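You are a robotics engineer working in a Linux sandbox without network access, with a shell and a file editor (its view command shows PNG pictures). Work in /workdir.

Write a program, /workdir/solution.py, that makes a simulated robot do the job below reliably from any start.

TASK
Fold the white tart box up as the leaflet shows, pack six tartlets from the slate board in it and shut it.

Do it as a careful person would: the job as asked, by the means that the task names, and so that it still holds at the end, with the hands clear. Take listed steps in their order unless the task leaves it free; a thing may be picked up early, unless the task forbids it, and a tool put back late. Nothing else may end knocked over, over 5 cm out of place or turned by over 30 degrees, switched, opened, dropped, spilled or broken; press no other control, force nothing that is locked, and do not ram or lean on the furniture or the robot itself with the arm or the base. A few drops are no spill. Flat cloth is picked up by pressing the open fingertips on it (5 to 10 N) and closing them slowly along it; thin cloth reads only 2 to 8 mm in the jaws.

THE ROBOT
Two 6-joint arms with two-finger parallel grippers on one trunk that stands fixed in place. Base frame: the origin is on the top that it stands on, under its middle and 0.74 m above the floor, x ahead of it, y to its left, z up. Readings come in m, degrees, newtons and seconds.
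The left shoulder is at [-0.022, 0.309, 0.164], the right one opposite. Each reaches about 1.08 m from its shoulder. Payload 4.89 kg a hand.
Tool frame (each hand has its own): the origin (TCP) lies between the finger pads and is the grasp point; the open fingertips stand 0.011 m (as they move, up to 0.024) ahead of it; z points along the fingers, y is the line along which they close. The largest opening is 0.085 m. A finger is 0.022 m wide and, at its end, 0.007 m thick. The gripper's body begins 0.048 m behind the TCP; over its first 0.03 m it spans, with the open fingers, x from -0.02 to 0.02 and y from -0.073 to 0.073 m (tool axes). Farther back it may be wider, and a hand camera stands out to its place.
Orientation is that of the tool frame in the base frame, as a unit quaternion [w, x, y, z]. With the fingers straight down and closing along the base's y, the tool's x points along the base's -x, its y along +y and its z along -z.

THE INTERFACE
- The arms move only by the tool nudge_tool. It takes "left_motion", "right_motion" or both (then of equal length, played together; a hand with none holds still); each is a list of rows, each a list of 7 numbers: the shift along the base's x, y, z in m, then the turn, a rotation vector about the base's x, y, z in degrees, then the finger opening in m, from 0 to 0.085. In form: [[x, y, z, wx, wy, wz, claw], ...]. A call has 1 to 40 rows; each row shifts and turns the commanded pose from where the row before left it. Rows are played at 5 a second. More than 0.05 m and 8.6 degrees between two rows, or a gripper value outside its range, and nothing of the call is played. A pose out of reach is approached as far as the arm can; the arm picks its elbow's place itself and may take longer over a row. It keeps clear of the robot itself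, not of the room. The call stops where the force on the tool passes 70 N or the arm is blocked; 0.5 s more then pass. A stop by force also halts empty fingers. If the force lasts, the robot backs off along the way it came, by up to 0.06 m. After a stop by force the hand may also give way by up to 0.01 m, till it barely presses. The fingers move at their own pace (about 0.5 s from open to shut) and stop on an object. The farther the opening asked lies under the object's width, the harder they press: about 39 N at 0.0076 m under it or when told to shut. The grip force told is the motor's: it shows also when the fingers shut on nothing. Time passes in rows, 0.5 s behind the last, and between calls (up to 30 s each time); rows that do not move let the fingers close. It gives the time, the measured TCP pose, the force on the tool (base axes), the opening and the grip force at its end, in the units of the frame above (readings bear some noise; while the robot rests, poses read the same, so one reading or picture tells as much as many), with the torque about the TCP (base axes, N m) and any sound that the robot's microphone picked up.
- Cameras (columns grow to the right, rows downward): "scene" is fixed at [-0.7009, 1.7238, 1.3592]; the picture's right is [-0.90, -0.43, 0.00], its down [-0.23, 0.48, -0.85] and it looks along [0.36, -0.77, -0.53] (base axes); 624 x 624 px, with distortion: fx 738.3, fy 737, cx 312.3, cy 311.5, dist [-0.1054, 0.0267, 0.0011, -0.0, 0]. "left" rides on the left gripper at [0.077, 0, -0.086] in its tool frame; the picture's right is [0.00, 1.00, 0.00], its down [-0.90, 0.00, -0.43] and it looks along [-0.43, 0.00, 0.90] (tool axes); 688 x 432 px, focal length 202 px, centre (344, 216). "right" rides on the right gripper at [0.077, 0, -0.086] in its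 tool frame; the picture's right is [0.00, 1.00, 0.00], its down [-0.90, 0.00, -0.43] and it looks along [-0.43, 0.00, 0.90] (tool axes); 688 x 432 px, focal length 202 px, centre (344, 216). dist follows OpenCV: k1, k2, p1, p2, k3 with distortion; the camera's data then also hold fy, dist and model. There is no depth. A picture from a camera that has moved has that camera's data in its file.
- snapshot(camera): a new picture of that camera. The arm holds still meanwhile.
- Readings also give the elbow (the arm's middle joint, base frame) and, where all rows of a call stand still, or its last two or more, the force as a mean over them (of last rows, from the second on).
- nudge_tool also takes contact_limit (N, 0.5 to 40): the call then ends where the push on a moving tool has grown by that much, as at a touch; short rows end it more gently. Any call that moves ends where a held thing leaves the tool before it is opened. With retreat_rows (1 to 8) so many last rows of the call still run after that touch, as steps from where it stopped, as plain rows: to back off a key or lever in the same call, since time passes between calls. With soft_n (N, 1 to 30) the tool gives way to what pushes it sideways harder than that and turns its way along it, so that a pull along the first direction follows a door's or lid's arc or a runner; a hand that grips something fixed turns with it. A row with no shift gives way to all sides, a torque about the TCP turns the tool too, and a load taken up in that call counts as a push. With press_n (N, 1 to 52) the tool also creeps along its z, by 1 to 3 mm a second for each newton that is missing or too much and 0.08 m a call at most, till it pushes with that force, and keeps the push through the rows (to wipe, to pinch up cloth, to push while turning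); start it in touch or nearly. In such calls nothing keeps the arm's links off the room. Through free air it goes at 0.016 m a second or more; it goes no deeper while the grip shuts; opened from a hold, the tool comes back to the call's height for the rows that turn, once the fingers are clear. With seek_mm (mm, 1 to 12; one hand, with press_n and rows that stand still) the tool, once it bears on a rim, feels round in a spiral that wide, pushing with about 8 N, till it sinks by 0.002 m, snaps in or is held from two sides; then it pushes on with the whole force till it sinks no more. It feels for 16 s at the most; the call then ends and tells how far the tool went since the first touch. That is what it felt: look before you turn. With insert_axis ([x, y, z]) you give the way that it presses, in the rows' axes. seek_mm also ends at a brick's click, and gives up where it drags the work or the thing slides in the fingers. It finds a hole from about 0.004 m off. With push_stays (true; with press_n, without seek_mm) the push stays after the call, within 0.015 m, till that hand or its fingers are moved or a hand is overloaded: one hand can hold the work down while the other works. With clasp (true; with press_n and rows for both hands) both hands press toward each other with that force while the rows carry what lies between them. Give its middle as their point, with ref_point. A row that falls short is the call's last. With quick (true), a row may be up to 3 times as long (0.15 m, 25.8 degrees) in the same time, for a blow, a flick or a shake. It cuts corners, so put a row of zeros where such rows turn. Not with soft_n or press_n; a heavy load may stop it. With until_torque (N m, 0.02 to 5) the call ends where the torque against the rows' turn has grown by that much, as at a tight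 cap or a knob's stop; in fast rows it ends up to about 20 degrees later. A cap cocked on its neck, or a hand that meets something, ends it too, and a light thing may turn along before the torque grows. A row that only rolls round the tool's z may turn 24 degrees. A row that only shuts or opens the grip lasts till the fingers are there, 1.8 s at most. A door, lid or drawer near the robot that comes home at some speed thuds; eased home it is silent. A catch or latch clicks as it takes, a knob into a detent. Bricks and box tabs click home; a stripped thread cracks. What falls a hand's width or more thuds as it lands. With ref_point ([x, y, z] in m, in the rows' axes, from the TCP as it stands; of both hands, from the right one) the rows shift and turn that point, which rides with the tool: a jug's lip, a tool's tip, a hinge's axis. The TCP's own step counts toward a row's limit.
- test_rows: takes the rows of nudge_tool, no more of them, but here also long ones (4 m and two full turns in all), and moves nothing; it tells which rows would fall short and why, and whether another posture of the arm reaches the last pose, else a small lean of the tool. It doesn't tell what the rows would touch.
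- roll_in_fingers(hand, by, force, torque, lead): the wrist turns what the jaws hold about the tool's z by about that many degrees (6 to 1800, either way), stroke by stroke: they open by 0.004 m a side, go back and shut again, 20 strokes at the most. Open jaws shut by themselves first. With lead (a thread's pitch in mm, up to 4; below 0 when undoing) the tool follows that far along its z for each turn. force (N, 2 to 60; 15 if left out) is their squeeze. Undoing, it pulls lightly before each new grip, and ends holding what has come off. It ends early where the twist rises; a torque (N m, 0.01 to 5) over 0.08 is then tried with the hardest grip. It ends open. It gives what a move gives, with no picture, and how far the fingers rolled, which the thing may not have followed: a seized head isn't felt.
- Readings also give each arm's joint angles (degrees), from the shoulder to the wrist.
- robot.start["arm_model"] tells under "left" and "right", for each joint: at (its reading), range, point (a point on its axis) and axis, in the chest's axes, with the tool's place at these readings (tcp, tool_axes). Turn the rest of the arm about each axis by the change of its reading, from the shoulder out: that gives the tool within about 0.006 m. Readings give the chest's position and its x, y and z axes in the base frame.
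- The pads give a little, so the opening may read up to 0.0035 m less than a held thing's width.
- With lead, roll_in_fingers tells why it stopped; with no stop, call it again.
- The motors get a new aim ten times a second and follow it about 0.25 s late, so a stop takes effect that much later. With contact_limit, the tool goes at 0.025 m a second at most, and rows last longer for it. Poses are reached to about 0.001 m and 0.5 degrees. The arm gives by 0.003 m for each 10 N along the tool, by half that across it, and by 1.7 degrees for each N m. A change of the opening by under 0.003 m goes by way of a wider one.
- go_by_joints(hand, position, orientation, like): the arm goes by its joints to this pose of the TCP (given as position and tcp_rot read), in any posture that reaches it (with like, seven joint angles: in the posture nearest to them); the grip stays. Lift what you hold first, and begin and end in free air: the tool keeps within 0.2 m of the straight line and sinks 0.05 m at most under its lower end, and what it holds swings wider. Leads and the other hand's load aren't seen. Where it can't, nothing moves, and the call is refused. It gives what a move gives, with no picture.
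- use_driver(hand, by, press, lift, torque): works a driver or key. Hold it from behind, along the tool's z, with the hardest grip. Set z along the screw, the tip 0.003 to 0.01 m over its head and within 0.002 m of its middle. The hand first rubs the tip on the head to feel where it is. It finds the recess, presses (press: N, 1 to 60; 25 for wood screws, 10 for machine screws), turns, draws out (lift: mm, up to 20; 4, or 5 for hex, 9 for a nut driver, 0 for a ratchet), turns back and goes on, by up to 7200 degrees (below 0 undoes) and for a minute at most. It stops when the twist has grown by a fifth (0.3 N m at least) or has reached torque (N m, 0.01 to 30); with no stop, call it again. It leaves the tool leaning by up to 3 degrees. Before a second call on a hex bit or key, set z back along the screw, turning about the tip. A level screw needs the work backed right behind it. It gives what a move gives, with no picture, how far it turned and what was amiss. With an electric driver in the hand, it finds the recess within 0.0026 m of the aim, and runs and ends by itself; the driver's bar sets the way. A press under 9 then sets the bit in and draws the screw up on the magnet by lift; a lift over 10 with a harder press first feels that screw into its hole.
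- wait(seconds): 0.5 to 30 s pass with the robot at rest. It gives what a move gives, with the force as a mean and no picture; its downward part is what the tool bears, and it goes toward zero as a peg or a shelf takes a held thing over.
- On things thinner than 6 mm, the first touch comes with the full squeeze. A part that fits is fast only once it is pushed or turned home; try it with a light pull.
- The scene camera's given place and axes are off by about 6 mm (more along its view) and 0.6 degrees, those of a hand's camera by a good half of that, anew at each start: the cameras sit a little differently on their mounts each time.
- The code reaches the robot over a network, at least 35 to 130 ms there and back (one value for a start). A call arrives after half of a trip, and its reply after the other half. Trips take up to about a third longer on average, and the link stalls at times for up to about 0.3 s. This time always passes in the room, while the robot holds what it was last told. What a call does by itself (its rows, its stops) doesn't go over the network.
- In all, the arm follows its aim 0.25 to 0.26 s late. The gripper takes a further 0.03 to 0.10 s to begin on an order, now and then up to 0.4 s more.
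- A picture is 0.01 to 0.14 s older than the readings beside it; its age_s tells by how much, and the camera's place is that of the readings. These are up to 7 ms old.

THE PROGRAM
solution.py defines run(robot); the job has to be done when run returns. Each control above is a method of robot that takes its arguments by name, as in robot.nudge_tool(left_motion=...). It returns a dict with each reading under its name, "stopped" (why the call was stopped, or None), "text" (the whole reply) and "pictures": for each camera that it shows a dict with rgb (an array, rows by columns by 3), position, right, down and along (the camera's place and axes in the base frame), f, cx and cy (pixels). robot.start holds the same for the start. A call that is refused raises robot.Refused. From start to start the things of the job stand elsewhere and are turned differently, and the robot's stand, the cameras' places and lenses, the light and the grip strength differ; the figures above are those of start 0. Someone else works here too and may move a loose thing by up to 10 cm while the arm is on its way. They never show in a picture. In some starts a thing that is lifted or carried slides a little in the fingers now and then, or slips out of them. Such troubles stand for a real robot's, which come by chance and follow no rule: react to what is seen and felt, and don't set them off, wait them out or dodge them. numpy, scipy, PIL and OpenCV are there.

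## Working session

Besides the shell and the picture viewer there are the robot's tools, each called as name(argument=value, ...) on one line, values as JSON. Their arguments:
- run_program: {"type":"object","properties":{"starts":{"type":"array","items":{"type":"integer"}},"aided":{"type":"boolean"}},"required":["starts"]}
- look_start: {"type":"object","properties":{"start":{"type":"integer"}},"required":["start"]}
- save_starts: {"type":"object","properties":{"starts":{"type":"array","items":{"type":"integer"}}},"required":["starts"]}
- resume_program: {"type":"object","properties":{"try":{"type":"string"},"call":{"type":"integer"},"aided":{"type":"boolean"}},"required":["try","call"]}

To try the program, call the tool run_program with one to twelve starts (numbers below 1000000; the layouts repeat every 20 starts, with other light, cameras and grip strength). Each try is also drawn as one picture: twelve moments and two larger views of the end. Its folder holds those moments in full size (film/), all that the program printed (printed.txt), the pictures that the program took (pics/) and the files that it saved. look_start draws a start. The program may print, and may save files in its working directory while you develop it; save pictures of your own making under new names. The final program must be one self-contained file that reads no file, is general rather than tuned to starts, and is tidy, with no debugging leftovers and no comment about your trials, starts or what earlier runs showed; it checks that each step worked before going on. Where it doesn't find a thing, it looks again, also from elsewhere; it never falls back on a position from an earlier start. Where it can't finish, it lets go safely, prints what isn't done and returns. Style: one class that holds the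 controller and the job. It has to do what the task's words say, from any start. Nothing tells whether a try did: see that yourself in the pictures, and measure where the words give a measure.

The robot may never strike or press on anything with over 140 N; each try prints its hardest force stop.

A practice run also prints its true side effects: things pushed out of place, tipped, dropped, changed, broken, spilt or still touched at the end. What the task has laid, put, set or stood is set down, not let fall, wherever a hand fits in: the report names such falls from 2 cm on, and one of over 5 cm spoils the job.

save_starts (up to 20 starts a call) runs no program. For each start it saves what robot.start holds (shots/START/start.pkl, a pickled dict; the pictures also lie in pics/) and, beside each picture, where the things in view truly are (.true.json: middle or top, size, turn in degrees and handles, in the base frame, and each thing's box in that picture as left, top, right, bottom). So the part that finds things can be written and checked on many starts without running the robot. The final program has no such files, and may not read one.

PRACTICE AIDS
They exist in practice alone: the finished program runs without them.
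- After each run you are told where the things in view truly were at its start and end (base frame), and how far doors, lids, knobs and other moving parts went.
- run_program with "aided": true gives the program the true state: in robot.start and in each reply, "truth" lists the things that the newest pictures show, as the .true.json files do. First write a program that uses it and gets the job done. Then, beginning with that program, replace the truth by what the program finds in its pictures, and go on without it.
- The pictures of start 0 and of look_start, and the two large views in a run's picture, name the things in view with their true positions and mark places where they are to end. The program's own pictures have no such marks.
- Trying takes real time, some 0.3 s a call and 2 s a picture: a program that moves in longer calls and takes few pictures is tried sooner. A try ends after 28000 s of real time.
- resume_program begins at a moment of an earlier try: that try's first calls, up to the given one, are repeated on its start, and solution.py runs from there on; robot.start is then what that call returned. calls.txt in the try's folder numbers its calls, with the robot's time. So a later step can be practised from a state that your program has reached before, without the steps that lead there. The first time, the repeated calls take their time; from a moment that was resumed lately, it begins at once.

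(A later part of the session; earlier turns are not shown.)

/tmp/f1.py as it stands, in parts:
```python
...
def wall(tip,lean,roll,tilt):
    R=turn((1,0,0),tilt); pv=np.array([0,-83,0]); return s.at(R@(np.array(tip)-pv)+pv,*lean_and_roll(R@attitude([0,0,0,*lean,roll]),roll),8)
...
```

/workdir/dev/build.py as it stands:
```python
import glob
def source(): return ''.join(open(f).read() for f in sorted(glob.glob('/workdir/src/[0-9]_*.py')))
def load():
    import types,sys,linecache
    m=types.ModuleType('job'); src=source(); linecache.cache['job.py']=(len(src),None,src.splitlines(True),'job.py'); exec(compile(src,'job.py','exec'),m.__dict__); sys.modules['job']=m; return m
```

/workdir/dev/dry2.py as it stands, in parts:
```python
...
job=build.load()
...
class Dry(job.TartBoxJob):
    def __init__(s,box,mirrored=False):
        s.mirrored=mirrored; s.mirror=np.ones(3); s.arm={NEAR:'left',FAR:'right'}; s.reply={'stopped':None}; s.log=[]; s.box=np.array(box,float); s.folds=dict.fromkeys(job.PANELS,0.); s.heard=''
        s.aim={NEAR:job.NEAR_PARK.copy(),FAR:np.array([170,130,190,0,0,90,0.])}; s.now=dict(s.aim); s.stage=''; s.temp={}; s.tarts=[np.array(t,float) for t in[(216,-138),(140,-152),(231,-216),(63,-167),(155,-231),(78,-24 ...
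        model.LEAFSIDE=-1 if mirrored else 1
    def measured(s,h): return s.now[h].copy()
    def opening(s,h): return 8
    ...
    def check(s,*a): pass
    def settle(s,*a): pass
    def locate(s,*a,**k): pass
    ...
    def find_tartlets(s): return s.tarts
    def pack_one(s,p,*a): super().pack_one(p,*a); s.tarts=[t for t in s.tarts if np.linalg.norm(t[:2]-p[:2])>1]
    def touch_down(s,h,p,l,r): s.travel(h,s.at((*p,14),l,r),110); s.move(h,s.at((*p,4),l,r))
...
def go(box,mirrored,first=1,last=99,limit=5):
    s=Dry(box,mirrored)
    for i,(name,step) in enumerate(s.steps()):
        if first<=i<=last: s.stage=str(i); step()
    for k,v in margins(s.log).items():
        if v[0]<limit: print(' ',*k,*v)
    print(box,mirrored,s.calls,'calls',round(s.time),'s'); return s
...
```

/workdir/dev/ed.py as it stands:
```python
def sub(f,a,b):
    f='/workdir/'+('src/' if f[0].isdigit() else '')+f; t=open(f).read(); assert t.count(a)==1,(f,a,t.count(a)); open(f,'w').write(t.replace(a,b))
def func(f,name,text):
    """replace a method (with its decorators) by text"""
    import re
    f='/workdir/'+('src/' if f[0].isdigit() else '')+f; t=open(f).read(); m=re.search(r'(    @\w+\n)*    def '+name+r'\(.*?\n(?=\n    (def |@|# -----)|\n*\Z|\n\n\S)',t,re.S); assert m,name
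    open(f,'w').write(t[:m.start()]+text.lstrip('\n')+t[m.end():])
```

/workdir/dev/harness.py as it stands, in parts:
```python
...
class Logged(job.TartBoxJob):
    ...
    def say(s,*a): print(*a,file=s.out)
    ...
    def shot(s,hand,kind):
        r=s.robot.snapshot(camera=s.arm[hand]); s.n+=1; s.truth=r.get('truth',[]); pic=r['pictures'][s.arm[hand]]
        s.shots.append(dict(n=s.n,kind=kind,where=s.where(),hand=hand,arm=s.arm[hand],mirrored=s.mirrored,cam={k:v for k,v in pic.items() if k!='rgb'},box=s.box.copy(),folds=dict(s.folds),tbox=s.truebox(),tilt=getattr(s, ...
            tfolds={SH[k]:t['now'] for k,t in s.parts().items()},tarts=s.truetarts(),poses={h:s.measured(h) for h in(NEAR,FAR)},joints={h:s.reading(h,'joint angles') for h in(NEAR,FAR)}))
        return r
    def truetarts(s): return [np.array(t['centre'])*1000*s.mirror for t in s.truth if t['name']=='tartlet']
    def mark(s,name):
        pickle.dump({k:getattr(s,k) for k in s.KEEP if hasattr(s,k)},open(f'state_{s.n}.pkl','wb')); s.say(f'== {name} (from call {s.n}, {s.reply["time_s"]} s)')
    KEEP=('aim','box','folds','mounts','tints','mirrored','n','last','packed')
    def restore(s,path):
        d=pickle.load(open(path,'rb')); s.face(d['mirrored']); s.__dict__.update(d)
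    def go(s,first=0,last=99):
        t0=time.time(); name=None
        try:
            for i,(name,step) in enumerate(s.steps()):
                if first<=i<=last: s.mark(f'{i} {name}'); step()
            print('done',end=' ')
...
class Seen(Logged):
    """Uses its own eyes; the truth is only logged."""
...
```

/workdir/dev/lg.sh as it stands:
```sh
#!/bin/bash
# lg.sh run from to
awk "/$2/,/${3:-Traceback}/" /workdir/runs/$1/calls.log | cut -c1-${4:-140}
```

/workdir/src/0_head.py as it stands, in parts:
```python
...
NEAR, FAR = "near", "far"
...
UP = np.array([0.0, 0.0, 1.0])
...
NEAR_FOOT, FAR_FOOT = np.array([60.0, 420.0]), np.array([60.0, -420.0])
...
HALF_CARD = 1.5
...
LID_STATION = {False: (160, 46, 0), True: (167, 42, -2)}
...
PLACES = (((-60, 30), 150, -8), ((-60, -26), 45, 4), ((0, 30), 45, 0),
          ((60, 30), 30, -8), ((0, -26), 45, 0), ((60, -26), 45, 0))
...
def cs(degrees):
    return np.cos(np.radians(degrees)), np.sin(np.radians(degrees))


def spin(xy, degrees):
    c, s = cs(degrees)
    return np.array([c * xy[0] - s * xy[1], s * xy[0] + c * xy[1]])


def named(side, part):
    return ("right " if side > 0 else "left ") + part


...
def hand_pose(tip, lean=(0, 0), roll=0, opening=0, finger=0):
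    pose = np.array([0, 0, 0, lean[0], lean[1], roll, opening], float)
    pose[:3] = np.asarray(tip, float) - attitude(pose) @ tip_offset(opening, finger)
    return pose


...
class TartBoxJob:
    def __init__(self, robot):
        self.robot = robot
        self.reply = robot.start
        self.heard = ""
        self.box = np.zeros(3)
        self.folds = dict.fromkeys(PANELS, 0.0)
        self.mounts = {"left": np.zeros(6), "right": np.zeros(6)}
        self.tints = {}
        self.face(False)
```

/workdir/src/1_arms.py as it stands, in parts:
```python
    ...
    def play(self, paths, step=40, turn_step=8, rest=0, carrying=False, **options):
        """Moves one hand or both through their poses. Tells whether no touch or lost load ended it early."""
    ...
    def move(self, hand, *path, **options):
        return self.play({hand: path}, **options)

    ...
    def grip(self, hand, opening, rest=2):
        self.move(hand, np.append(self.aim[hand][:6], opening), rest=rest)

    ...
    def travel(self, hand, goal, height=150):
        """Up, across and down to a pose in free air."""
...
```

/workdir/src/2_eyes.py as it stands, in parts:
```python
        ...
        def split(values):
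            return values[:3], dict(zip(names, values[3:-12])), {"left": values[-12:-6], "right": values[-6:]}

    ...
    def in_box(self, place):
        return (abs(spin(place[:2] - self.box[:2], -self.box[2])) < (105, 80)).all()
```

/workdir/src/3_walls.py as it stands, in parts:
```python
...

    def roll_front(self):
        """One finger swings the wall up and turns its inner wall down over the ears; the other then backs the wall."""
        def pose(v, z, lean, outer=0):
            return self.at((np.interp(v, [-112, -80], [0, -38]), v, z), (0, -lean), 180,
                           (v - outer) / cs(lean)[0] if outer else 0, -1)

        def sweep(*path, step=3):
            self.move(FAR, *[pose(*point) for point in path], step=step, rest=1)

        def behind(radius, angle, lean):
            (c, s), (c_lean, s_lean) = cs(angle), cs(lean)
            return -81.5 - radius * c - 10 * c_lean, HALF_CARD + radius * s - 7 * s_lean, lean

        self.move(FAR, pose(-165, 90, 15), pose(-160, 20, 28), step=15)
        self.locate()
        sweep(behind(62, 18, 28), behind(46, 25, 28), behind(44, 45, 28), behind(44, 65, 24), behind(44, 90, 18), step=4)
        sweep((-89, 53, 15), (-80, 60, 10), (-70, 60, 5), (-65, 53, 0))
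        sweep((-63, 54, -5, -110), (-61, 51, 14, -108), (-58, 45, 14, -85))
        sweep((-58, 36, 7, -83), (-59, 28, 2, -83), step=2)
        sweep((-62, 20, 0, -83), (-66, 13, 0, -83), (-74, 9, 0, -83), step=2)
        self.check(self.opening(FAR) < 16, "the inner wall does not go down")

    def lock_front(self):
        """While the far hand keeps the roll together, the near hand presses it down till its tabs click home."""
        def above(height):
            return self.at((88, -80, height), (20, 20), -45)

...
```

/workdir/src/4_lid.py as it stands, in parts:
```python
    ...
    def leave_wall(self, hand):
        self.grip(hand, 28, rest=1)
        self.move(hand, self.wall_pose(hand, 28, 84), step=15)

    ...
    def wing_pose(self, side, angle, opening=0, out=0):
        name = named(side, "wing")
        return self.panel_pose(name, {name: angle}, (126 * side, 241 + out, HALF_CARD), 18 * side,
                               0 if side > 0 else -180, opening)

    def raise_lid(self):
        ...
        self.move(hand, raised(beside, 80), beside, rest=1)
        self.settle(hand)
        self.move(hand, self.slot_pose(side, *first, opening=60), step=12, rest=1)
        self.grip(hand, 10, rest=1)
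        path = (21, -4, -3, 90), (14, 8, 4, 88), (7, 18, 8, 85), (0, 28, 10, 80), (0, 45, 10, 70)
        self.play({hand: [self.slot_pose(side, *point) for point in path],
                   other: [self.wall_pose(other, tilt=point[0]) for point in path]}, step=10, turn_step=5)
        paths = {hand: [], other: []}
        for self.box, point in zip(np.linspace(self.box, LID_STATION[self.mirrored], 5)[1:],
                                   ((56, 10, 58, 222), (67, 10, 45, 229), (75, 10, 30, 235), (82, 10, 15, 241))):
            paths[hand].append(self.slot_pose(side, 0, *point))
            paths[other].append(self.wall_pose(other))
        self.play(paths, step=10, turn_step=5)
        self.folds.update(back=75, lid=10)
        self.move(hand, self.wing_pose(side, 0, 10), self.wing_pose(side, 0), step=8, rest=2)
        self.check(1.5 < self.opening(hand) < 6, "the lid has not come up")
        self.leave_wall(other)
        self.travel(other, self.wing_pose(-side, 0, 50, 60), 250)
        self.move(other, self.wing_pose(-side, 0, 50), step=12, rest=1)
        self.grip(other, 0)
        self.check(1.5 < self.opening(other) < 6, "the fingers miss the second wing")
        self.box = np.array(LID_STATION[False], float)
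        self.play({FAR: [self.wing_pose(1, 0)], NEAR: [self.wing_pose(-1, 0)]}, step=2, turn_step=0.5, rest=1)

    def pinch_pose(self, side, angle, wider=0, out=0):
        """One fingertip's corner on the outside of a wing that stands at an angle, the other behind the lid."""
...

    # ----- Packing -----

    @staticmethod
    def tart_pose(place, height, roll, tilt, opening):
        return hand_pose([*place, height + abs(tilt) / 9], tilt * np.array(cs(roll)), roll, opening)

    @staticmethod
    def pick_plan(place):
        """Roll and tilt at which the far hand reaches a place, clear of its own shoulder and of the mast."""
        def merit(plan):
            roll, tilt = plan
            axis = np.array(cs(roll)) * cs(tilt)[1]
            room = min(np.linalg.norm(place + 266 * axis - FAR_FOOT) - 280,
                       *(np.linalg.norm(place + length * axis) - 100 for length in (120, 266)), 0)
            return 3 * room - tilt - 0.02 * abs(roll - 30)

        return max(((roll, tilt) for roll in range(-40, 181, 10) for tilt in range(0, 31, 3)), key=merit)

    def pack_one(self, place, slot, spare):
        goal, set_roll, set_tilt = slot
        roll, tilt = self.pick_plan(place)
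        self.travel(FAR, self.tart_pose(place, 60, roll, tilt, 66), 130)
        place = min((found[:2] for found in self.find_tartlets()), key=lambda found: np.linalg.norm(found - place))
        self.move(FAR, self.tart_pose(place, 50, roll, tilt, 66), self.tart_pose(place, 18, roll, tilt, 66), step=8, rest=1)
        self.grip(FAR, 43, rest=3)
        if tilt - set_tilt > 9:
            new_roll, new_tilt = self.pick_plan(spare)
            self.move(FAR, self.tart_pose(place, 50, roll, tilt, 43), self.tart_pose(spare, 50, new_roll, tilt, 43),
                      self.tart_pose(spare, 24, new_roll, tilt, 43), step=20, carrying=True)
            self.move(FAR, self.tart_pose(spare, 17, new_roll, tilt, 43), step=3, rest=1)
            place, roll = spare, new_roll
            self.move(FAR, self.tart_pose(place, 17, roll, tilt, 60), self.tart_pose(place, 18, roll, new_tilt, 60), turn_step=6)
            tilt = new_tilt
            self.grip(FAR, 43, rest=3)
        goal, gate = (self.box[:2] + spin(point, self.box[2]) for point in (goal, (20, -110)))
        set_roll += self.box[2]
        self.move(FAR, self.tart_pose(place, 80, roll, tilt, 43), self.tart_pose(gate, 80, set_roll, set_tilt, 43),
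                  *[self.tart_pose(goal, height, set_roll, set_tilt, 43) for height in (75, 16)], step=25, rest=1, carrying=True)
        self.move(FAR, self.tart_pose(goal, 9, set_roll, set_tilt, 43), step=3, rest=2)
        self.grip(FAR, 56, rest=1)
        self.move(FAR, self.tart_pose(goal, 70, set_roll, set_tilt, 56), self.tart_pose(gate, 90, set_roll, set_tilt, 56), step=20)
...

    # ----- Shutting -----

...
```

```bash
cd /workdir/dev; for s in 21 25 29 39; do echo $s; grep -E "spot" ../runs/071_start$s/calls.log | python -c "
import sys,re,numpy as np
L=[l for l in sys.stdin if 'None' not in l]; E=np.array([eval(re.findall(r'\[.*?\]',l)[2]) for l in L])[4:]; n=[int(l.split()[-1]) for l in L]; print(len(E),np.round(E.mean(0),1),np.round(E.std(0),1),np.abs(E).max(0),min(n))"; grep confirm ../runs/071_start$s/calls.log | sed 's/   confirm//' | tr '\n' ' ' | sed "s/[' ]//g"; echo; done; ./lg.sh 071_start25 'lift_front' | head -40;  ./lg.sh 071_start21 'roll_front' 'confirm'
```

```text
21
33 [ 1.2 -0.8 -0.1] [0.5 0.6 0.2] [2.3 2.7 0.8] 75
{rightside:(15.9,16.2)}[0.6,-0.7,0.1]{rightside:(82.4,82.2)}[1.2,-0.9,0.0]{leftside:(14.9,15.7)}[1.5,-0.8,0.0]{leftside:(83.7,83.9)}[1.0,-1.2,-0.0]{leftbackear:(83.7,None),rightbackear:(83.6,84.3),leftfrontear:(86.2,84.0),rightfrontear:(87.4,87.3)}[1.4,-0.9,-0.1]{front:(88.6,89.3)}[0.5,-0.2,-0.1]{lid:(91.1,93.5)}[0.9,-0.7,-0.1]
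25
22 [0.7 0.9 0. ] [0.6 0.3 0.1] [1.5 1.7 0.3] 77
{rightside:(15.9,16.1)}[0.8,1.1,0.0]{rightside:(82.8,82.5)}[1.3,1.1,0.2]{leftside:(15.7,15.1)}[0.8,1.2,0.1]{leftside:(84.7,83.9)}[0.0,0.6,-0.0]{leftbackear:(83.4,83.2),rightbackear:(85.1,84.5),leftfrontear:(85.5,86.0),rightfrontear:(86.7,87.0)}[0.7,0.7,-0.1]
29
24 [-0.5  0.7 -0.2] [0.4 0.4 0.1] [1.1 1.4 0.5] 77
{rightside:(16.7,16.9)}[-1.1,0.7,-0.2]{rightside:(83.8,84.3)}[-1.0,0.7,-0.1]{leftside:(16.8,15.9)}[-0.3,0.2,-0.2]{leftside:(84.7,84.1)}[-0.4,-0.0,-0.1]{leftbackear:(86.0,None),rightbackear:(83.9,83.4),leftfrontear:(85.8,86.4),rightfrontear:(86.5,87.0)}[0.1,0.6,-0.2]{front:(88.9,89.4)}[-0.8,0.4,-0.2]
39
29 [-0.5 -0.2 -0.1] [0.4 0.3 0.1] [1.4 0.9 0.5] 99
{rightside:(16.0,16.8)}[-0.4,0.1,-0.2]{rightside:(83.4,82.9)}[-0.5,-0.0,0.0]{leftside:(13.6,14.7)}[-0.7,-0.4,-0.0]{leftside:(82.6,83.2)}[-0.5,-0.6,0.0]{leftbackear:(83.6,None),rightbackear:(83.6,None),leftfrontear:(84.5,84.7),rightfrontear:(86.8,87.0)}[-0.1,-0.4,-0.2]{front:(88.9,89.3)}[-1.6,0.1,-0.2]
259 lift_front<fold_front:758  f[0,-170,58] F[0,1,0] w25.4  
   spot [131.9, 208.6, -1.3] moved [1.7, 2.9, -1.2] err [0.8, 1.2, -0.0] support 157
262 lift_front<fold_front:760  f[0,-146,20] F[0,0,0] w25.4  
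263 grip<lift_front:296  f[0,-146,20] F[0,-1,0] w2.8 IW=53 WT=5 
264 lift_front<fold_front:763  f[0,-92,70] F[-1,-3,-2] w2.8 IW=38 FW=70 
265 lift_front<fold_front:764  f[0,-124,56] F[0,-1,-1] w2.8 IW=44 FW=38 box[131.4, 206.7, -1.6] 
266 grip<lift_front:296  f[0,-124,56] F[0,0,0] w26.0 FW=34 
267 lift_front<fold_front:766  f[0,-125,96] F[0,0,-1] w26.0  
268 roll_front<fold_front:782  f[1,-160,20] F[0,0,0] w0.0  
   spot [131.9, 208.5, -1.4] moved [0.0, -0.1, -0.1] err [0.3, 1.7, 0.3] support 152
271 sweep<roll_front:776  f[-24,-92,44] F[0,-3,0] w0.0 IW=49 FW=90 LF=90 RF=90 
272 sweep<roll_front:776  f[-37,-66,55] F[0,-2,4] w0.0 IW=77 WT=11 
273 sweep<roll_front:776  f[-37,-72,43] F[0,-2,4] w28.7 IW=96 FW=88 
274 sweep<roll_front:776  f[-37,-72,36] F[-1,-7,22] w25.6 miss8 WT=18 IW=109 FW=91 LS=83 
275 sweep<roll_front:776  f[-37,-76,26] F[-1,-6,43] w17.9 miss18 WT=38 IW=117 RS=86 LS=86 
Traceback (most recent call last):
260 roll_front<fold_front:782  f[-1,-161,20] F[0,1,1] w0.0  
   spot [133.8, 206.4, -1.2] moved [0.6, -0.8, 0.1] err [0.9, -0.3, 0.2] support 103
263 sweep<roll_front:776  f[-24,-92,44] F[2,-3,3] w0.0 IW=50 FW=87 LF=89 RF=89 
264 sweep<roll_front:776  f[-38,-66,55] F[0,-2,5] w0.0 IW=78 WT=10 FW=91 LF=91 
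265 sweep<roll_front:776  f[-38,-71,44] F[-1,-1,5] w28.2 IW=97 FW=86 LF=89 
266 sweep<roll_front:776  f[-38,-70,37] F[0,-1,3] w25.9 miss9 WT=13 IW=112 FW=90 LS=83 !! (right hand): the held thing left the tool; the co
267 sweep<roll_front:776  f[-38,-70,32] F[1,0,2] w25.9 miss4 WT=16 IW=117 RS=84 !! (right hand): the held thing left the tool; the commanded
268 sweep<roll_front:776  f[-38,-70,32] F[2,-2,9] w25.4 miss4  
269 sweep<roll_front:776  f[-38,-77,17] F[-1,-2,19] w10.7 miss8 WT=53 IW=122 RS=87 LS=87 
270 lift<lock_front:315  n[64,39,65] F[-1,0,1] w0.1 miss12 box[133.0, 205.4, -1.3] 
272 lock_front<fold_front:797  n[88,-81,66] F[0,0,0] w0.1 WT=56 
274 lock_front<fold_front:801  n[88,-80,51] F[-6,2,24] w0.1 miss6 IW=118 WT=61 
275 lock_front<fold_front:801  n[88,-80,49] F[-4,4,25] w0.1 miss7 IW=100 WT=80 box[133.9, 206.4, -1.9]t1  heard: click, click
276 lock_front<fold_front:801  n[89,-80,49] F[-7,3,31] w0.1 miss9  
277 lock_front<fold_front:801  n[89,-80,48] F[-9,3,38] w0.1 miss10 IW=96 WT=85 RS=89 LS=89 
278 lock_front<fold_front:801  n[89,-80,48] F[-8,1,40] w0.1 miss12 IW=92 WT=88 
279 lock_front<fold_front:805  n[66,40,121] F[0,1,0] w0.1  
280 grip<lock_front:296  f[-38,-78,9] F[0,0,0] w26.5 WT=86 
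281 lift<lock_front:315  f[-38,-77,78] F[0,0,0] w26.5  
   spot [134.2, 205.8, -1.7] moved [0.4, -0.6, -0.5] err [0.6, -0.3, -0.0] support 258
   confirm {'front': (88.6, 89.3)} [0.5, -0.2, -0.1]
```

```bash
cd /workdir/dev; ./lg.sh 071_start29 'roll_front' 'Traceback' 170 | grep -v travel
```

```text
259 roll_front<fold_front:782  f[-1,-161,22] F[0,0,0] w0.0  
   spot [131.3, 208.5, -1.4] moved [0.1, -0.2, -0.4] err [-0.4, 1.0, -0.2] support 141
262 sweep<roll_front:776  f[-24,-92,45] F[1,-2,0] w0.0 IW=52 FW=88 LF=89 RF=89 
263 sweep<roll_front:776  f[-37,-65,55] F[0,-2,4] w0.0 IW=80 WT=8 FW=91 LF=91 RF=91 
264 sweep<roll_front:776  f[-37,-73,44] F[1,-1,5] w28.2 IW=99 FW=86 LF=89 RF=89 
265 sweep<roll_front:776  f[-37,-71,36] F[-1,-6,24] w25.6 miss8 WT=17 IW=111 FW=91 LF=91 RF=91 
266 sweep<roll_front:776  f[-37,-78,25] F[0,-10,38] w11.2 miss16 WT=49 IW=124 RS=87 LS=87 
267 lift<lock_front:315  n[64,38,66] F[-1,1,0] w0.1 miss11 WT=52 box[131.8, 206.6, -1.3]t1 
269 lock_front<fold_front:797  n[87,-80,65] F[0,0,0] w0.1 IW=120 WT=59 box[131.8, 207.9, -1.6]t1 
271 lock_front<fold_front:801  n[88,-80,51] F[0,1,19] w0.1 miss6  
272 lock_front<fold_front:801  n[88,-80,51] F[-3,1,30] w0.1 miss9 IW=116 WT=63 
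273 lock_front<fold_front:801  n[89,-80,49] F[-4,5,33] w0.1 miss9 IW=103 WT=78 LF=90 RF=90 RS=89 LS=89 
274 lock_front<fold_front:801  n[89,-80,49] F[-5,3,37] w0.1 miss11 IW=100 WT=81  heard: click, click
275 lock_front<fold_front:801  n[89,-80,49] F[-7,4,41] w0.1 miss12 IW=98 WT=83 
276 lock_front<fold_front:805  n[65,40,120] F[1,0,0] w0.1  
277 grip<lock_front:296  f[-38,-79,10] F[0,0,0] w25.7  
278 lift<lock_front:315  f[-38,-80,82] F[-1,1,1] w25.7  
   spot [131.3, 207.5, -1.8] moved [0.1, -1.0, -0.3] err [-0.9, 0.3, -0.2] support 226
   confirm {'front': (88.9, 89.4)} [-0.8, 0.4, -0.2]
== 7 raising the back wall and lid (from call 281, 506.0 s)
   spot [131.4, 207.8, -1.7] moved [0.1, 0.2, 0.0] err [-0.8, 0.6, -0.2] support 253
287 take_wall<raise_lid:834  f[44,-79,13] F[1,0,0] w29.4  
288 grip<take_wall:296  f[44,-79,12] F[0,0,0] w8.9  
289 carry<raise_lid:847  f[44,-79,14] F[0,0,-1] w8.9 box[180.9, 75.3, 2.1] 
290 grip<leave_wall:296  f[44,-79,15] F[0,0,0] w28.1 WT=80 IW=99 
291 leave_wall<raise_lid:840  f[44,-79,84] F[0,1,0] w28.1  
   spot [180.6, 75.7, 1.9] moved [0.6, 0.7, -0.1] err [-0.2, 1.1, -0.1] support 220
299 take_wall<raise_lid:834  n[-58,-79,14] F[0,-1,0] w29.2  
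300 grip<take_wall:296  n[-58,-79,13] F[0,0,0] w9.1 IW=101 
301 carry<raise_lid:847  n[-57,-78,14] F[0,1,0] w9.1 box[221.8, 61.0, -20.9] 
302 raise_lid:880  n[-57,-86,15] F[0,0,0] w9.1 box[219.0, 53.0, -21.0]t27 
305 raise_lid:884  f[157,197,89] F[-1,0,-1] w60.1  
307 raise_lid:886  f[113,195,89] F[0,0,0] w60.1  
308 grip<raise_lid:296  f[108,195,88] F[0,0,0] w10.6  
309 raise_lid:889  f[113,164,107] F[0,1,-1] w10.1 n[-57,-79,15] F[0,-1,1] w9.6 RW=2 RB=86 LID=10 box[223.0, 59.8, -21.6]t2 
310 raise_lid:896  f[125,85,159] F[2,7,-3] w10.1 n[-59,-79,15] F[-1,-2,1] w9.7 RW=50 FL=-12 LID=3 box[170.3, 38.2, -4.7]t2  the right forearm leant on something, up to 4 
311 raise_lid:898  f[126,105,160] F[1,1,-1] w0.0 RW=27 WT=78 FL=-1 LID=6 box[167.3, 41.3, -2.4]t2 
Traceback (most recent call last):
```

```bash
cd /workdir/dev; grep -E "^(309|310|311) " ../runs/071_start29/calls.log | cut -c100-; ls ../runs/071_start29/film; python -c "
from PIL import Image
im=Image.open('/workdir/runs/071_start29/film.png'); print(im.size); w,h=im.size; im.crop((0,int(h*.5),w,h)).save('/tmp/a.png')"
```

```text
x[223.0, 59.8, -21.6]t2 
ox[170.3, 38.2, -4.7]t2  the right forearm leant on something, up to 4 N

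00_0s.png
01_28s.png
02_51s.png
03_84s.png
04_108s.png
05_139s.png
06_177s.png
07_229s.png
08_287s.png
09_383s.png
10_474s.png
11_574s.png
(1280, 1000)
```

View /tmp/a.png

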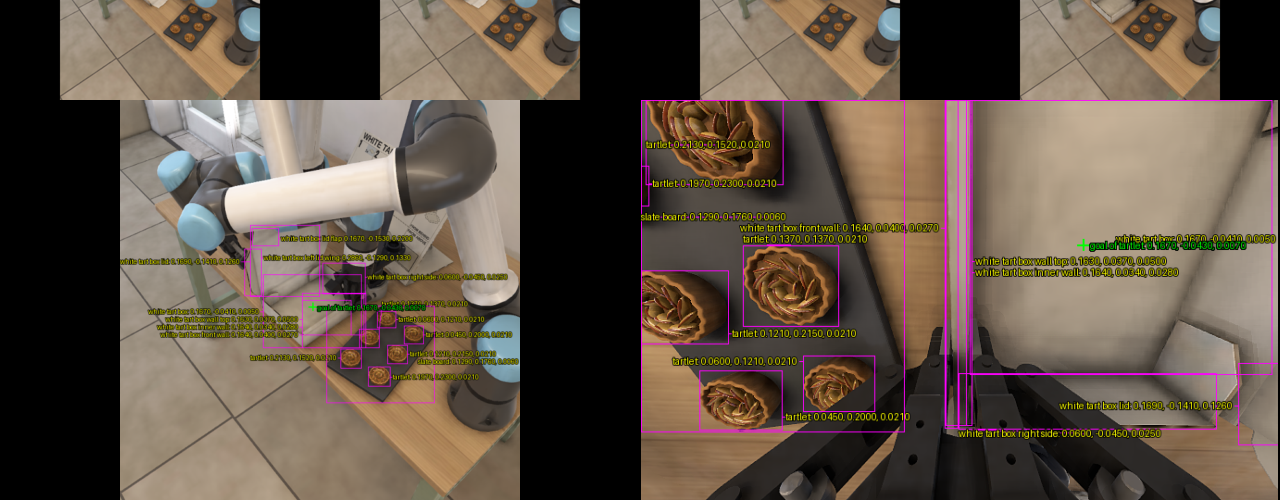

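```bash
cd /workdir/dev; python -c "
from PIL import Image
im=Image.open('/workdir/runs/071_start29/film/11_574s.png'); print(im.size); im.crop((40,60,440,420)).resize((1100,990),Image.BICUBIC).save('/tmp/a.png')"; cat model.py | sed -n 1,43p; cat an.py
```

```text
(640, 400)
from lib import *
RANGE=np.array([[-170,170],[-95,112],[2,164],[-66,273],[-170,170],[-175,175]],float)
MIR=np.diag([1.,-1,1])
def ik(side,p,R,flip=1):
    """side +1 left, -1 right. returns q (6, deg), key points dict or None"""
    if side<0: p=MIR@p; R=MIR@R@MIR
    b=np.array([0.06,0.42,0.164]); a=R[:,2]; w=p-0.242*a; d=w-b; rho=np.hypot(d[0],d[1])
    if rho<0.135: return None
    phi=np.arctan2(d[1],d[0])+np.arcsin(0.134/rho)
    f=np.array([np.cos(phi),np.sin(phi),0]); n=np.array([-f[1],f[0],0])
    e=np.cross(a,n)
    if np.linalg.norm(e)<1e-6: return None
    e=flip*unit(e); w1=w-0.1*e
    r,h=(w1-b)@f,w1[2]-b[2]; L=np.hypot(r,h)
    c3=(L*L-0.425**2-0.392**2)/(2*0.425*0.392)
    if abs(c3)>1: return None
    q3=np.arccos(c3); q2=np.arctan2(r,h)-np.arctan2(0.392*np.sin(q3),0.425+0.392*np.cos(q3))
    q4=np.degrees(q2+q3-np.arctan2(e@f,e[2]))+90; q4=(q4+76)%360-76
    q5=180-np.degrees(np.arctan2(a@np.cross(n,e),a@n)); q5=(q5+180)%360-180
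    q6=np.degrees(np.arctan2(-R[:,0]@np.cross(-a,e),-R[:,0]@e))
    q=np.array([-np.degrees(phi),np.degrees(q2),np.degrees(q3),q4,q5,q6])
    S=b-0.138*n; E=S+0.425*(np.sin(q2)*f+np.cos(q2)*EZ)
    caps=[(b*[1,1,0]+[0,0,0.03],b+[0,0,0.02],0.07),(b,S-0.01*n,0.06),(S,E,0.055),(E-0.01*n,E+0.131*n,0.06),
          (E+0.131*n,w1+0.127*n,0.042),(w1+0.145*n,w1,0.042),(w1-0.015*e,w,0.042),(w-0.015*a,p-0.11*a,0.04)]
    if side<0: caps=[(MIR@x,MIR@y,r) for x,y,r in caps]
    return q,caps
def handcaps(p,R,w):
    t=tipdepth(w); T=lambda x,y,z: p+R@np.array([x,y,z])
    out=[]
    ky=0.054+0.015*w/0.085; kz=-0.067-0.018*(w/0.085)**1.3
    for s in(1,-1):
        out+=[(T(0,s*(w/2+0.004),t-0.009),T(0,s*(w/2+0.006),t-0.04),0.0095),(T(0,s*(w/2+0.021),t-0.052),T(0,s*(ky-0.004),kz),0.013)]
    out+=[(T(0,0,-0.07),T(0,0,-0.1),0.03),(T(0.083,0,-0.1),T(0.04,0,-0.12),0.018),(T(-0.04,0,-0.095),T(-0.04,0,-0.115),0.018)]
    return out
def spheres(caps):
    P=[];Rr=[];I=[]
    for i,(x,y,r) in enumerate(caps):
        k=max(2,int(np.linalg.norm(y-x)/(0.7*r))+2)
        P.append(np.linspace(x,y,k));Rr+= [r]*k; I+=[i]*k
    return np.vstack(P),np.array(Rr),np.array(I)
def gap(A,B):
    D=np.linalg.norm(A[0][:,None]-B[0][None],axis=2)-A[1][:,None]-B[1][None]
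    i,j=np.unravel_index(D.argmin(),D.shape); return D[i,j],A[2][i],B[2][j]
import sys; sys.path.insert(0,'/workdir/dev')
from core import *; import model, pickle
def M(p): return (p[:3]/1000,attitude(p),p[6]/1000)
def mg(near=None,far=None): return model.margins(None if near is None else M(near),None if far is None else M(far))
if __name__=='__main__':
    L=pickle.load(open(sys.argv[1]+'/log.pkl','rb')); calls=[int(a) for a in sys.argv[2:]]
    for st,n,h,part,other,box in L:
        if n in calls:
            for i in sorted({len(part)//3,2*len(part)//3,len(part)-1}):
                p=part[i]; print(n,i,h,np.round(p).astype(int).tolist(),mg(p,other) if h==NEAR else mg(other,p))
import card
def sph(hand,p):
    res=model.ik(1 if hand==NEAR else -1,*M(p)[:2])
    if res is None: return None
    q,caps=res; hc=model.handcaps(*M(p)); S=model.spheres(caps+hc)
    lim=np.minimum(q-model.RANGE[:,0],model.RANGE[:,1]-q); lim[2]+=5
    own=model.gap(model.spheres(caps[5:]+hc),model.spheres(caps[:3]))[0]*1e3
    return S,dict(own=own-28,mast=model.mastgap(S)[0]*1e3,leaf=model.leafgap(S)[0]*1e3+3,lim=(lim.min()-3)*2,wr=(min(abs(q[4]),180-abs(q[4]))-15)*2)
class F(Core):
    def __init__(s,box): s.box=np.array(box,float)
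def best(hand,make,leans,rolls,others=(),extra=None,top=3,cap=25):
    res=[]
    O=[sph(FAR if hand==NEAR else NEAR,o)[0] for o in others]
    for l in leans:
        for r in rolls:
            worst={}
            for i,p in enumerate(make(l,r)):
                x=sph(hand,p)
                if x is None: worst={'ik':-999}; break
                S,m=x
                if O: m['NF']=min(model.gap(S,o)[0]*1e3 for o in O)-8
                if extra and min(m.values())>-10: m.update(extra(i,p))
                for k,v in m.items(): worst[k]=min(worst.get(k,999),v)
                if min(worst.values())<-25: break
            res.append((min(min(worst.values()),cap)-0.05*np.hypot(*l),l,r,{k:round(v) for k,v in worst.items() if v<40}))
    res.sort(key=lambda x:-x[0]); return [(l,r,m) for _,l,r,m in res[:top]]
LEANS=[(a,b) for a in range(-30,31,10) for b in range(-30,31,10) if np.hypot(a,b)<37]
def earpath(s,sg,end,l,roll,z):
    out=[]
    for deg in(-25,20,60,100,145):
        c,si=cs(deg); along=np.array([-sg*si,end*c]); back=np.array([sg*c,end*si]); b=spin(back,-roll)
        half=1.5+abs(b[0])*11+abs(b[1])*11
        out.append(s.at((*(np.array([106.5*sg,78.2*end])+along*32+back*half),z),l,roll))
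    return out
ROLLS={NEAR:(45,0,-45,-90,-135,-180),FAR:(-45,0,45,90,135,180)}
def holder(s,hand,others,uvs,C,top=2):
    res=[]
    for uv in uvs:
        for l,r,m in best(hand,lambda l,r:[s.at((*uv,3),l,r)],LEANS,ROLLS[hand],others,extra=lambda i,p:{'card':card.handgap(p,C,skip=[('*','pad'),('base','plate'),('FW','plate'),('WT','plate'),('IW','plate'),('BW','plate')])[0]*2},top=1):
            res.append((min(list(m.values())+[25])-0.05*np.hypot(*l),uv,l,r,m))
    res.sort(key=lambda x:-x[0]); return [x[1:] for x in res[:top]]

def earpose(s,sg,end,deg,lean,roll,z=14,r=30):
    R=attitude([0,0,0,*lean,roll]); rise=(46-z)/-R[2,2]
    corners=np.array([R@[x,y*(7 if h==0 else 12),-h] for x in(-11,11) for y in(-1,1) for h in(0,8,rise)])
    c,si=cs(deg); along=np.array([-sg*si,end*c]); back=np.array([sg*c,end*si])
    depth=corners[:,:2]@back; wgt=np.exp(-(depth-depth.min())/2); touch=wgt@corners[:,:2]/wgt.sum()
    return s.at((*(np.array([106.5*sg,78.2*end])+along*(r-touch@along)+back*(1.5-depth.min())),z),lean,roll)
```

View /tmp/a.png

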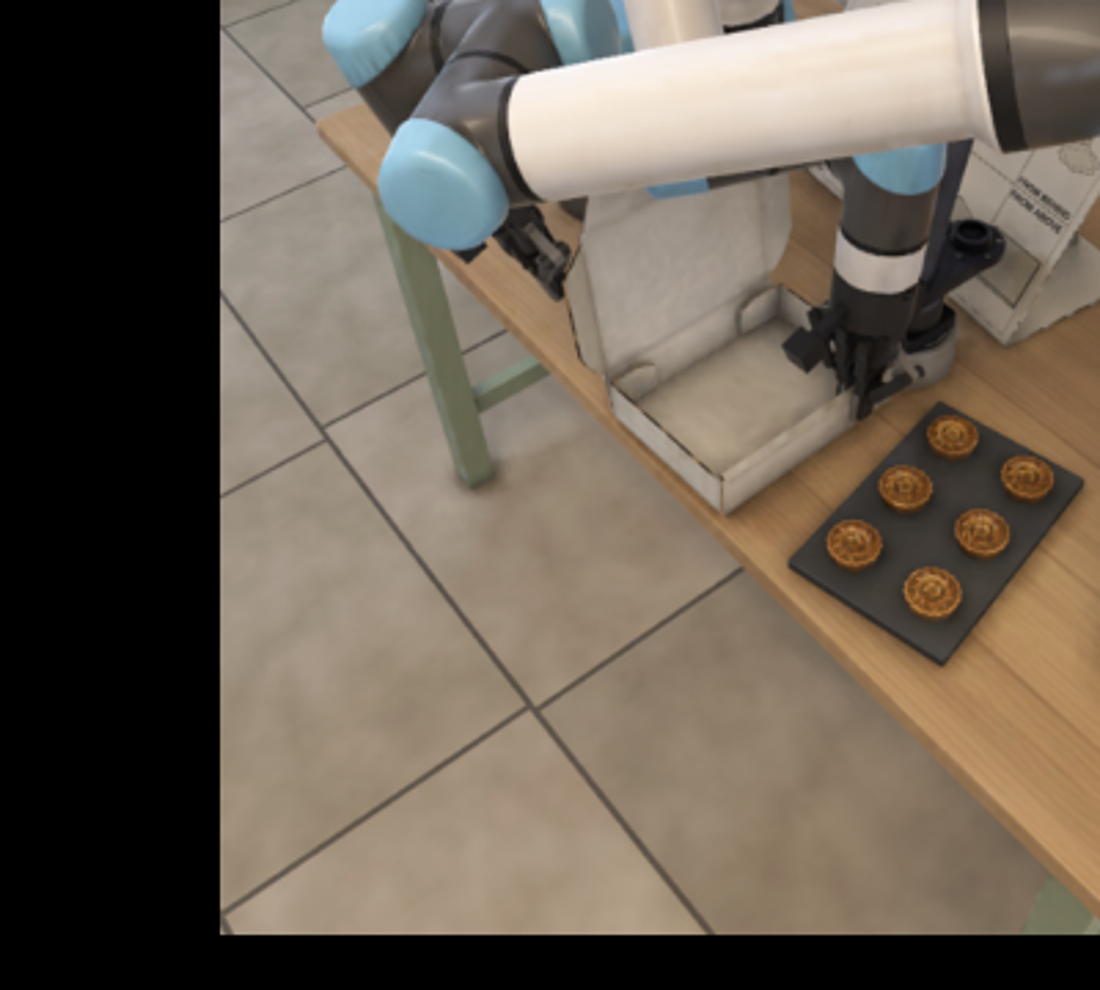

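```bash
cd /workdir/dev; python - <<'EOF'
from ed import *
sub('4_lid.py','''        for self.box, point in zip(np.linspace(self.box, LID_STATION[self.mirrored], 5)[1:],
                                   ((56, 10, 58, 222), (67, 10, 45, 229), (75, 10, 30, 235), (82, 10, 15, 241))):''','''        for self.box, point in zip(np.linspace(self.box, LID_STATION[self.mirrored], 5)[1:],
                                   ((54, 10, 58, 222), (61, 9, 45, 229), (65, 8, 30, 235), (66, 7, 18, 241))):''')
sub('4_lid.py','self.folds.update(back=75, lid=10)','self.folds.update(back=66, lid=7)')
sub('4_lid.py','''        self.box = np.array(LID_STATION[False], float)
        self.play({FAR: [self.wing_pose(1, 0)], NEAR: [self.wing_pose(-1, 0)]}, step=2, turn_step=0.5, rest=1)
''','''        self.box = np.array(LID_STATION[False], float)
        self.folds.update(back=75, lid=10)
        self.play({FAR: [self.wing_pose(1, 0)], NEAR: [self.wing_pose(-1, 0)]}, step=4, turn_step=1.5, rest=1)
''')
t=open('../src/4_lid.py').read(); a=t.index('    # ----- Packing'); b=t.index('    # ----- Shutting')
t=t[:a]+'''    # ----- Packing -----

    @staticmethod
    def tart_pose(place, height, roll, tilt, opening):
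        """Fingertips at a height over what a tartlet stands on."""
        return hand_pose(place + (height + abs(tilt) / 9) * UP, tilt * np.array(cs(roll)), roll, opening)

    def slot_place(self, slot):
        return np.array([*(self.box[:2] + spin(slot[0], self.box[2])), 2 * HALF_CARD])

    def pick_plan(self, place, others=()):
        """Roll and tilt at which the far hand takes a tartlet, clear of its shoulder, the mast, the walls and the others."""
        def merit(plan):
            roll, tilt = plan
            axis = np.array(cs(roll)) * cs(tilt)[1]
            gaps = [0, np.linalg.norm(place[:2] + 266 * axis - FAR_FOOT) - 280]
            gaps += [np.linalg.norm(place[:2] + length * axis) - 100 for length in (120, 266)]
            for finger in place[:2] + np.outer((38, -38), cs(roll + 90)):
                gaps += [np.linalg.norm(finger - other[:2]) - 34 for other in others if apart(other, place) > 20]
                gaps.append(abs(max(abs(spin(finger - self.box[:2], -self.box[2])) - (106, 80))) - 16)
            return 3 * min(gaps) - tilt - 0.02 * abs(roll - 30)

        return max(((roll, tilt) for roll in range(-40, 181, 10) for tilt in range(0, 31, 3)), key=merit)

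    def take_tartlet(self, place, roll, tilt):
        self.move(FAR, self.tart_pose(place, 6, roll, tilt, self.aim[FAR][6]), step=8, turn_step=6, rest=1)
        self.grip(FAR, 43, rest=3)
        return self.opening(FAR) > 44.3

    def set_tartlet(self, place, roll, tilt, opening):
        self.move(FAR, self.tart_pose(place, 5, roll, tilt, 43), step=3, contact_limit=4)
        self.grip(FAR, opening, rest=2)

    def pack_one(self, place, slot, others):
        """Takes a tartlet to its place in the box. Ends early, with the hand where it is, if the tartlet is not held."""
        roll, tilt = self.pick_plan(place, others)
        set_roll, set_tilt = slot[1] + self.box[2], slot[2]
        self.travel(FAR, self.tart_pose(place, 55, roll, tilt, 66), 90)
        near = [found for found in self.find_tartlets() if apart(found, place) < 25]
        if not near:
            return
        place = near[0]
        self.move(FAR, self.tart_pose(place, 40, roll, tilt, 66), step=8)
        if not self.take_tartlet(place, roll, tilt):
            return
        if self.spare is None:
            self.spare = place
        elif tilt - set_tilt > 9 and all(apart(other, self.spare) > 60 for other in others):
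            new_roll, new_tilt = self.pick_plan(self.spare)
            if not self.move(FAR, self.tart_pose(place, 34, roll, tilt, 43), *[
                    self.tart_pose(self.spare, height, new_roll, tilt, 43) for height in (34, 16)], step=20, carrying=True):
                return
            self.set_tartlet(self.spare, new_roll, tilt, 60)
            place, roll, tilt = self.spare, new_roll, new_tilt
            if not self.take_tartlet(place, roll, tilt):
                return
        goal = self.slot_place(slot)
        gate = goal if self.in_box(place) else self.slot_place([(20, -115)])
        if self.move(FAR, self.tart_pose(place, 36, roll, tilt, 43), *[self.tart_pose(*point, set_roll, set_tilt, 43) for point in (
                (gate, 62), (goal, 62), (goal, 16))], step=25, rest=1, carrying=True):
            self.set_tartlet(goal, set_roll, set_tilt, 56)

    def tartlets_in_box(self):
        self.travel(FAR, self.at((20, -20, 110), (0, 0), 160, 66), 130)
        self.locate()
        return [found for found in self.find_tartlets() if self.in_box(found)]

    def tartlets_outside(self):
        """Looks from one place after another till it sees a tartlet outside the box."""
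        for x, y, roll in ((130, -125, 90), (175, -90, 180), (250, -170, 0), (260, -100, 90)):
            self.travel(FAR, np.array([x, y, 170, 0, 0, roll, 66.0]), 130)
            outside = [found for found in self.find_tartlets() if not self.in_box(found)]
            if outside:
                return outside
        raise RuntimeError("no more tartlets are to be seen")

    def pack(self):
        self.travel(FAR, np.array([200, -20, 280, 0, 0, 160, 66.0]), 280)
        for _ in range(3 * len(PLACES)):
            inside = self.tartlets_in_box()
            free = [slot for slot in PLACES if all(apart(found, self.slot_place(slot)) > 11 for found in inside)]
            astray = [found for found in inside if all(apart(found, self.slot_place(slot)) > 11 for slot in PLACES)]
            if not free:
                return
            if astray:
                self.pack_one(astray[0], min(free, key=lambda slot: apart(astray[0], self.slot_place(slot))), inside)
            else:
                outside = self.tartlets_outside()
                self.pack_one(min(outside, key=lambda found: (self.pick_plan(found)[1], -found[1])), free[0], outside)
            self.grip(FAR, max(self.aim[FAR][6], 56), rest=0)
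        raise RuntimeError("the tartlets do not all get into the box")

'''+t[b:]
open('../src/4_lid.py','w').write(t)
sub('0_head.py','''def named(''','''def apart(a, b):
    """Distance between two places, seen from above."""
    return np.hypot(a[0] - b[0], a[1] - b[1])


def named(''')
sub('0_head.py','''        self.tints = {}
''','''        self.tints = {}
        self.spare = None
''')
sub('dev/harness.py',"'packed'","'spare'")
sub('dev/dry2.py',"s.tarts=[np.array(t,float) for t in","s.spare=None; s.tarts=[np.array([*t,12],float) for t in")
sub('dev/dry2.py',"super().pack_one(p,*a); s.tarts=[t for t in s.tarts if np.linalg.norm(t[:2]-p[:2])>1]","super().pack_one(p,*a); s.tarts=[t for t in s.tarts if np.linalg.norm(t[:2]-p[:2])>1]+[s.slot_place(a[0])]\n    def take_tartlet(s,*a): super().take_tartlet(*a); return True")
EOF
python -c "
from dry2 import *
go((66,167,-11),False,limit=25); go((33,199,12),True,limit=25)" | grep -E "^  (7|10):|calls" | grep -v "own 2[0-9]"
```

```text
  7:take_wall/travel far NF 12 [179, 127, 110, 10, 0, 180, 30]
  7:take_wall far NF 14 [179, 127, 48, 10, 0, 180, 30]
  7:take_wall/grip far NF 14 [179, 127, 37, 10, 0, 180, 0]
  7:carry far leaf 0 [206, -50, 38, 10, 0, 180, 0]
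  7: far leaf -6 [206, -68, 35, 10, -28, 182, 0]
  7: near wr 21 [21, 204, 103, -75, 14, -149, 10]
  7:leave_wall/grip far leaf -1 [209, -32, 38, 10, 0, 180, 28]
  7:leave_wall far leaf 11 [209, -32, 65, 10, 0, 180, 28]
  10:tartlets_in_box/travel far mast 6 [103, 74, 97, 7, -4, 150, 56]
  10:pack_one/pack_one far own 13 [80, -239, 43, 8, 23, 70, 66]
  10:pack_one/pack_one far mast -7 [103, 74, 31, 7, -4, 150, 56]
  10:pack_one/pack_one far leaf 9 [224, -134, 40, 21, 12, 30, 60]
  10:pack_one/pack_one far lim 23 [140, -152, 35, 0, 0, 30, 66]
  10:grip far mast -7 [103, 74, 31, 7, -4, 150, 56]
(66, 167, -11) False 325 calls 764 s
  7:take_wall/travel far leaf 7 [121, 127, 110, 3, 0, 180, 27]
  7:take_wall/travel far NF 12 [179, 127, 110, 10, 0, 180, 30]
  7:take_wall far leaf 15 [179, 127, 71, 10, 0, 180, 30]
  7:take_wall far NF 14 [179, 127, 48, 10, 0, 180, 30]
  7:take_wall/grip far leaf 15 [179, 127, 37, 10, 0, 180, 0]
  7:take_wall/grip far NF 14 [179, 127, 37, 10, 0, 180, 0]
  7:carry far leaf 17 [187, 109, 37, 10, 0, 181, 0]
  7:take_wall/travel near leaf 23 [122, -5, 93, -6, 0, -178, 30]
  7:take_wall near mast -1 [122, -5, 37, -6, 0, -178, 30]
  7:take_wall near leaf 23 [122, -5, 37, -6, 0, -178, 30]
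  7:take_wall/grip near mast -1 [122, -5, 37, -6, 0, -178, 0]
  7:take_wall/grip near leaf 23 [122, -5, 37, -6, 0, -178, 0]
  7:carry near mast -1 [126, -2, 38, -6, 0, -185, 0]
  7:carry near leaf 23 [124, -4, 37, -6, 0, -181, 0]
  7: near mast -13 [130, -7, 36, -16, -24, -202, 0]
  7: near leaf 19 [130, -7, 36, -16, -24, -202, 0]
  7: far leaf 23 [303, 177, 174, 19, 16, -5, 10]
  7: far NF 23 [414, 195, 89, 84, -32, -110, 60]
  7:grip far NF 23 [414, 195, 89, 84, -32, -110, 10]
  7:leave_wall/grip near mast -8 [104, -34, 38, -6, 0, -182, 28]
  7:leave_wall/grip near leaf 20 [104, -34, 38, -6, 0, -182, 28]
  7:leave_wall near mast 3 [104, -34, 66, -6, 0, -182, 28]
  7:leave_wall near leaf 20 [104, -34, 66, -6, 0, -182, 28]
  7:travel near leaf 20 [40, 203, 228, -18, 17, -179, 50]
  7:travel near NF -8 [104, -34, 250, -6, 0, -182, 28]
  7:grip near leaf 19 [40, 186, 171, -18, 17, -179, 0]
  10:travel far leaf 18 [209, 126, 280, -9, -29, 175, 30]
  10:tartlets_in_box/travel far mast 6 [103, 74, 97, 7, -4, 150, 56]
  10:tartlets_in_box/travel far leaf 9 [101, 21, 97, 3, 3, 45, 56]
  10:tartlets_outside/travel far leaf 18 [174, 9, 134, 0, 0, 152, 66]
  10:pack_one/pack_one far own 13 [80, -239, 43, 8, 23, 70, 66]
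  10:pack_one/pack_one far mast -7 [103, 74, 31, 7, -4, 150, 56]
  10:pack_one/pack_one far leaf 9 [101, 21, 30, 3, 3, 45, 56]
  10:pack_one/pack_one far lim 23 [140, -152, 35, 0, 0, 30, 66]
  10:grip far mast -7 [103, 74, 31, 7, -4, 150, 56]
  10:grip far leaf 9 [101, 21, 30, 3, 3, 45, 56]
(33, 199, 12) True 332 calls 783 s
```

```bash
cd /workdir/dev; python - <<'EOF'
from ed import *
sub('4_lid.py','''        self.leave_wall(other)
''','''        self.leave_wall(other)
        self.move(other, self.at((-70 * side, 30, 180), (0, 0), WALL_GRIP[other][2], 50))
''')
func('3_walls.py','roll_front','''
    def roll_front(self):
        """One finger swings the wall up and turns its inner wall down over the ears; the other then backs the wall."""
        def pose(v, z, lean, outer=0):
            return self.at((np.interp(v, [-112, -80], [0, -38]), v, z), (0, -lean), 180,
                           (v - outer) / cs(lean)[0] if outer else 0, -1)

        def sweep(*path, step=3):
            self.move(FAR, *[pose(*point) for point in path], step=step, rest=1)

        def behind(radius, angle, lean):
            (c, s), (c_lean, s_lean) = cs(angle), cs(lean)
            return -81.5 - radius * c - 10 * c_lean, HALF_CARD + radius * s - 7 * s_lean, lean

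        self.move(FAR, pose(-165, 90, 15), pose(-160, 20, 28), step=15)
        self.locate()
        sweep(behind(62, 18, 28), behind(46, 25, 28), behind(44, 45, 28), behind(44, 65, 24), behind(44, 90, 18), step=4)
        sweep((-89, 53, 15), (-80, 60, 10), (-70, 60, 5), (-65, 53, 0))
        sweep((-63, 54, -5, -110), (-61, 51, 14, -108), (-58, 45, 14, -85))
        sweep((-58, 36, 7, -83), (-59, 28, 2, -83), step=2)
        sweep((-62, 20, 0, -83), (-66, 13, 0, -83), (-74, 9, 0, -83), step=2)
        self.check(self.opening(FAR) < 16, "the inner wall does not go down")
''')
EOF
python -c "
from dry2 import *
go((66,167,-11),False,limit=12); go((33,199,12),True,limit=12)" | grep -E "^  (7):|calls" | grep -E "NF|armcard|own|lim"; ls ../runs/071_start25/*.pkl; sed -n 266,274p ../runs/071_start25/calls.txt | cut -c1-120
cat > ../solution.py <<'EOF'
import sys; sys.path.insert(0,'/workdir/dev')
from harness import *
def run(robot): exec(open('/workdir/dev/exp.py').read(),globals(),{'robot':robot})
EOF
cat > exp.py <<'EOF'
import glob
def front(robot,dv,path,outer,lock=True):
    s=Seen(robot); s.restore(sorted(glob.glob('../071_start25/state_*.pkl'),key=lambda f:int(f.split('_')[-1][:-4]))[-1]); s.n=270
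    s.aim={h:s.measured(h) for h in(NEAR,FAR)}; s.box=np.array([131.4,206.8+dv,-1.6]); s.folds.update(front=33,inner=46,top=5); cs=job.cs
    def pose(v,z,lean,outer=0): return s.at((np.interp(v,[-112,-80],[0,-38]),v,z),(0,-lean),180,(v-outer)/cs(lean)[0] if outer else 0,-1)
    def sweep(*path,step=3): s.move(FAR,*[pose(*p) for p in path],step=step,rest=1)
    def behind(radius,angle,lean):
        (c,si),(cl,sl)=cs(angle),cs(lean); return -81.5-radius*c-10*cl,1.5+radius*si-7*sl,lean
    s.aim[FAR]=pose(-160,20,28); s.settle(FAR)
    sweep(behind(62,18,28),behind(46,25,28),behind(44,45,28),behind(44,65,24),behind(44,90,18),step=4)
    sweep((-89,53,15),(-80,60,10),(-70,60,5),(-65,53,0))
    sweep((-63,54,-5,-110),(-61,51,14,-108),(-58,45,14,-86))
    for v,z,l in path: sweep((v,z,l,outer),step=2)
    if lock:
        try: s.lock_front()
        except RuntimeError as e: s.say(e)
    return s
front(robot,1.7,[(-56,36,7),(-55,28,2),(-57,21,0),(-61,15,0),(-66,11,0),(-75,9,0)],-84.5)
EOF
```

```text
../runs/071_start25/shots.pkl
../runs/071_start25/state_0.pkl
../runs/071_start25/state_125.pkl
../runs/071_start25/state_222.pkl
../runs/071_start25/state_37.pkl
../runs/071_start25/state_53.pkl
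../runs/071_start25/state_7.pkl
../runs/071_start25/state_81.pkl
266 470.9 s nudge_tool
267 472.3 s nudge_tool
268 474.6 s nudge_tool
269 474.7 s snapshot
270 474.8 s snapshot
271 481.2 s nudge_tool
272 485.8 s nudge_tool
273 490.0 s nudge_tool
274 492.4 s nudge_tool
```

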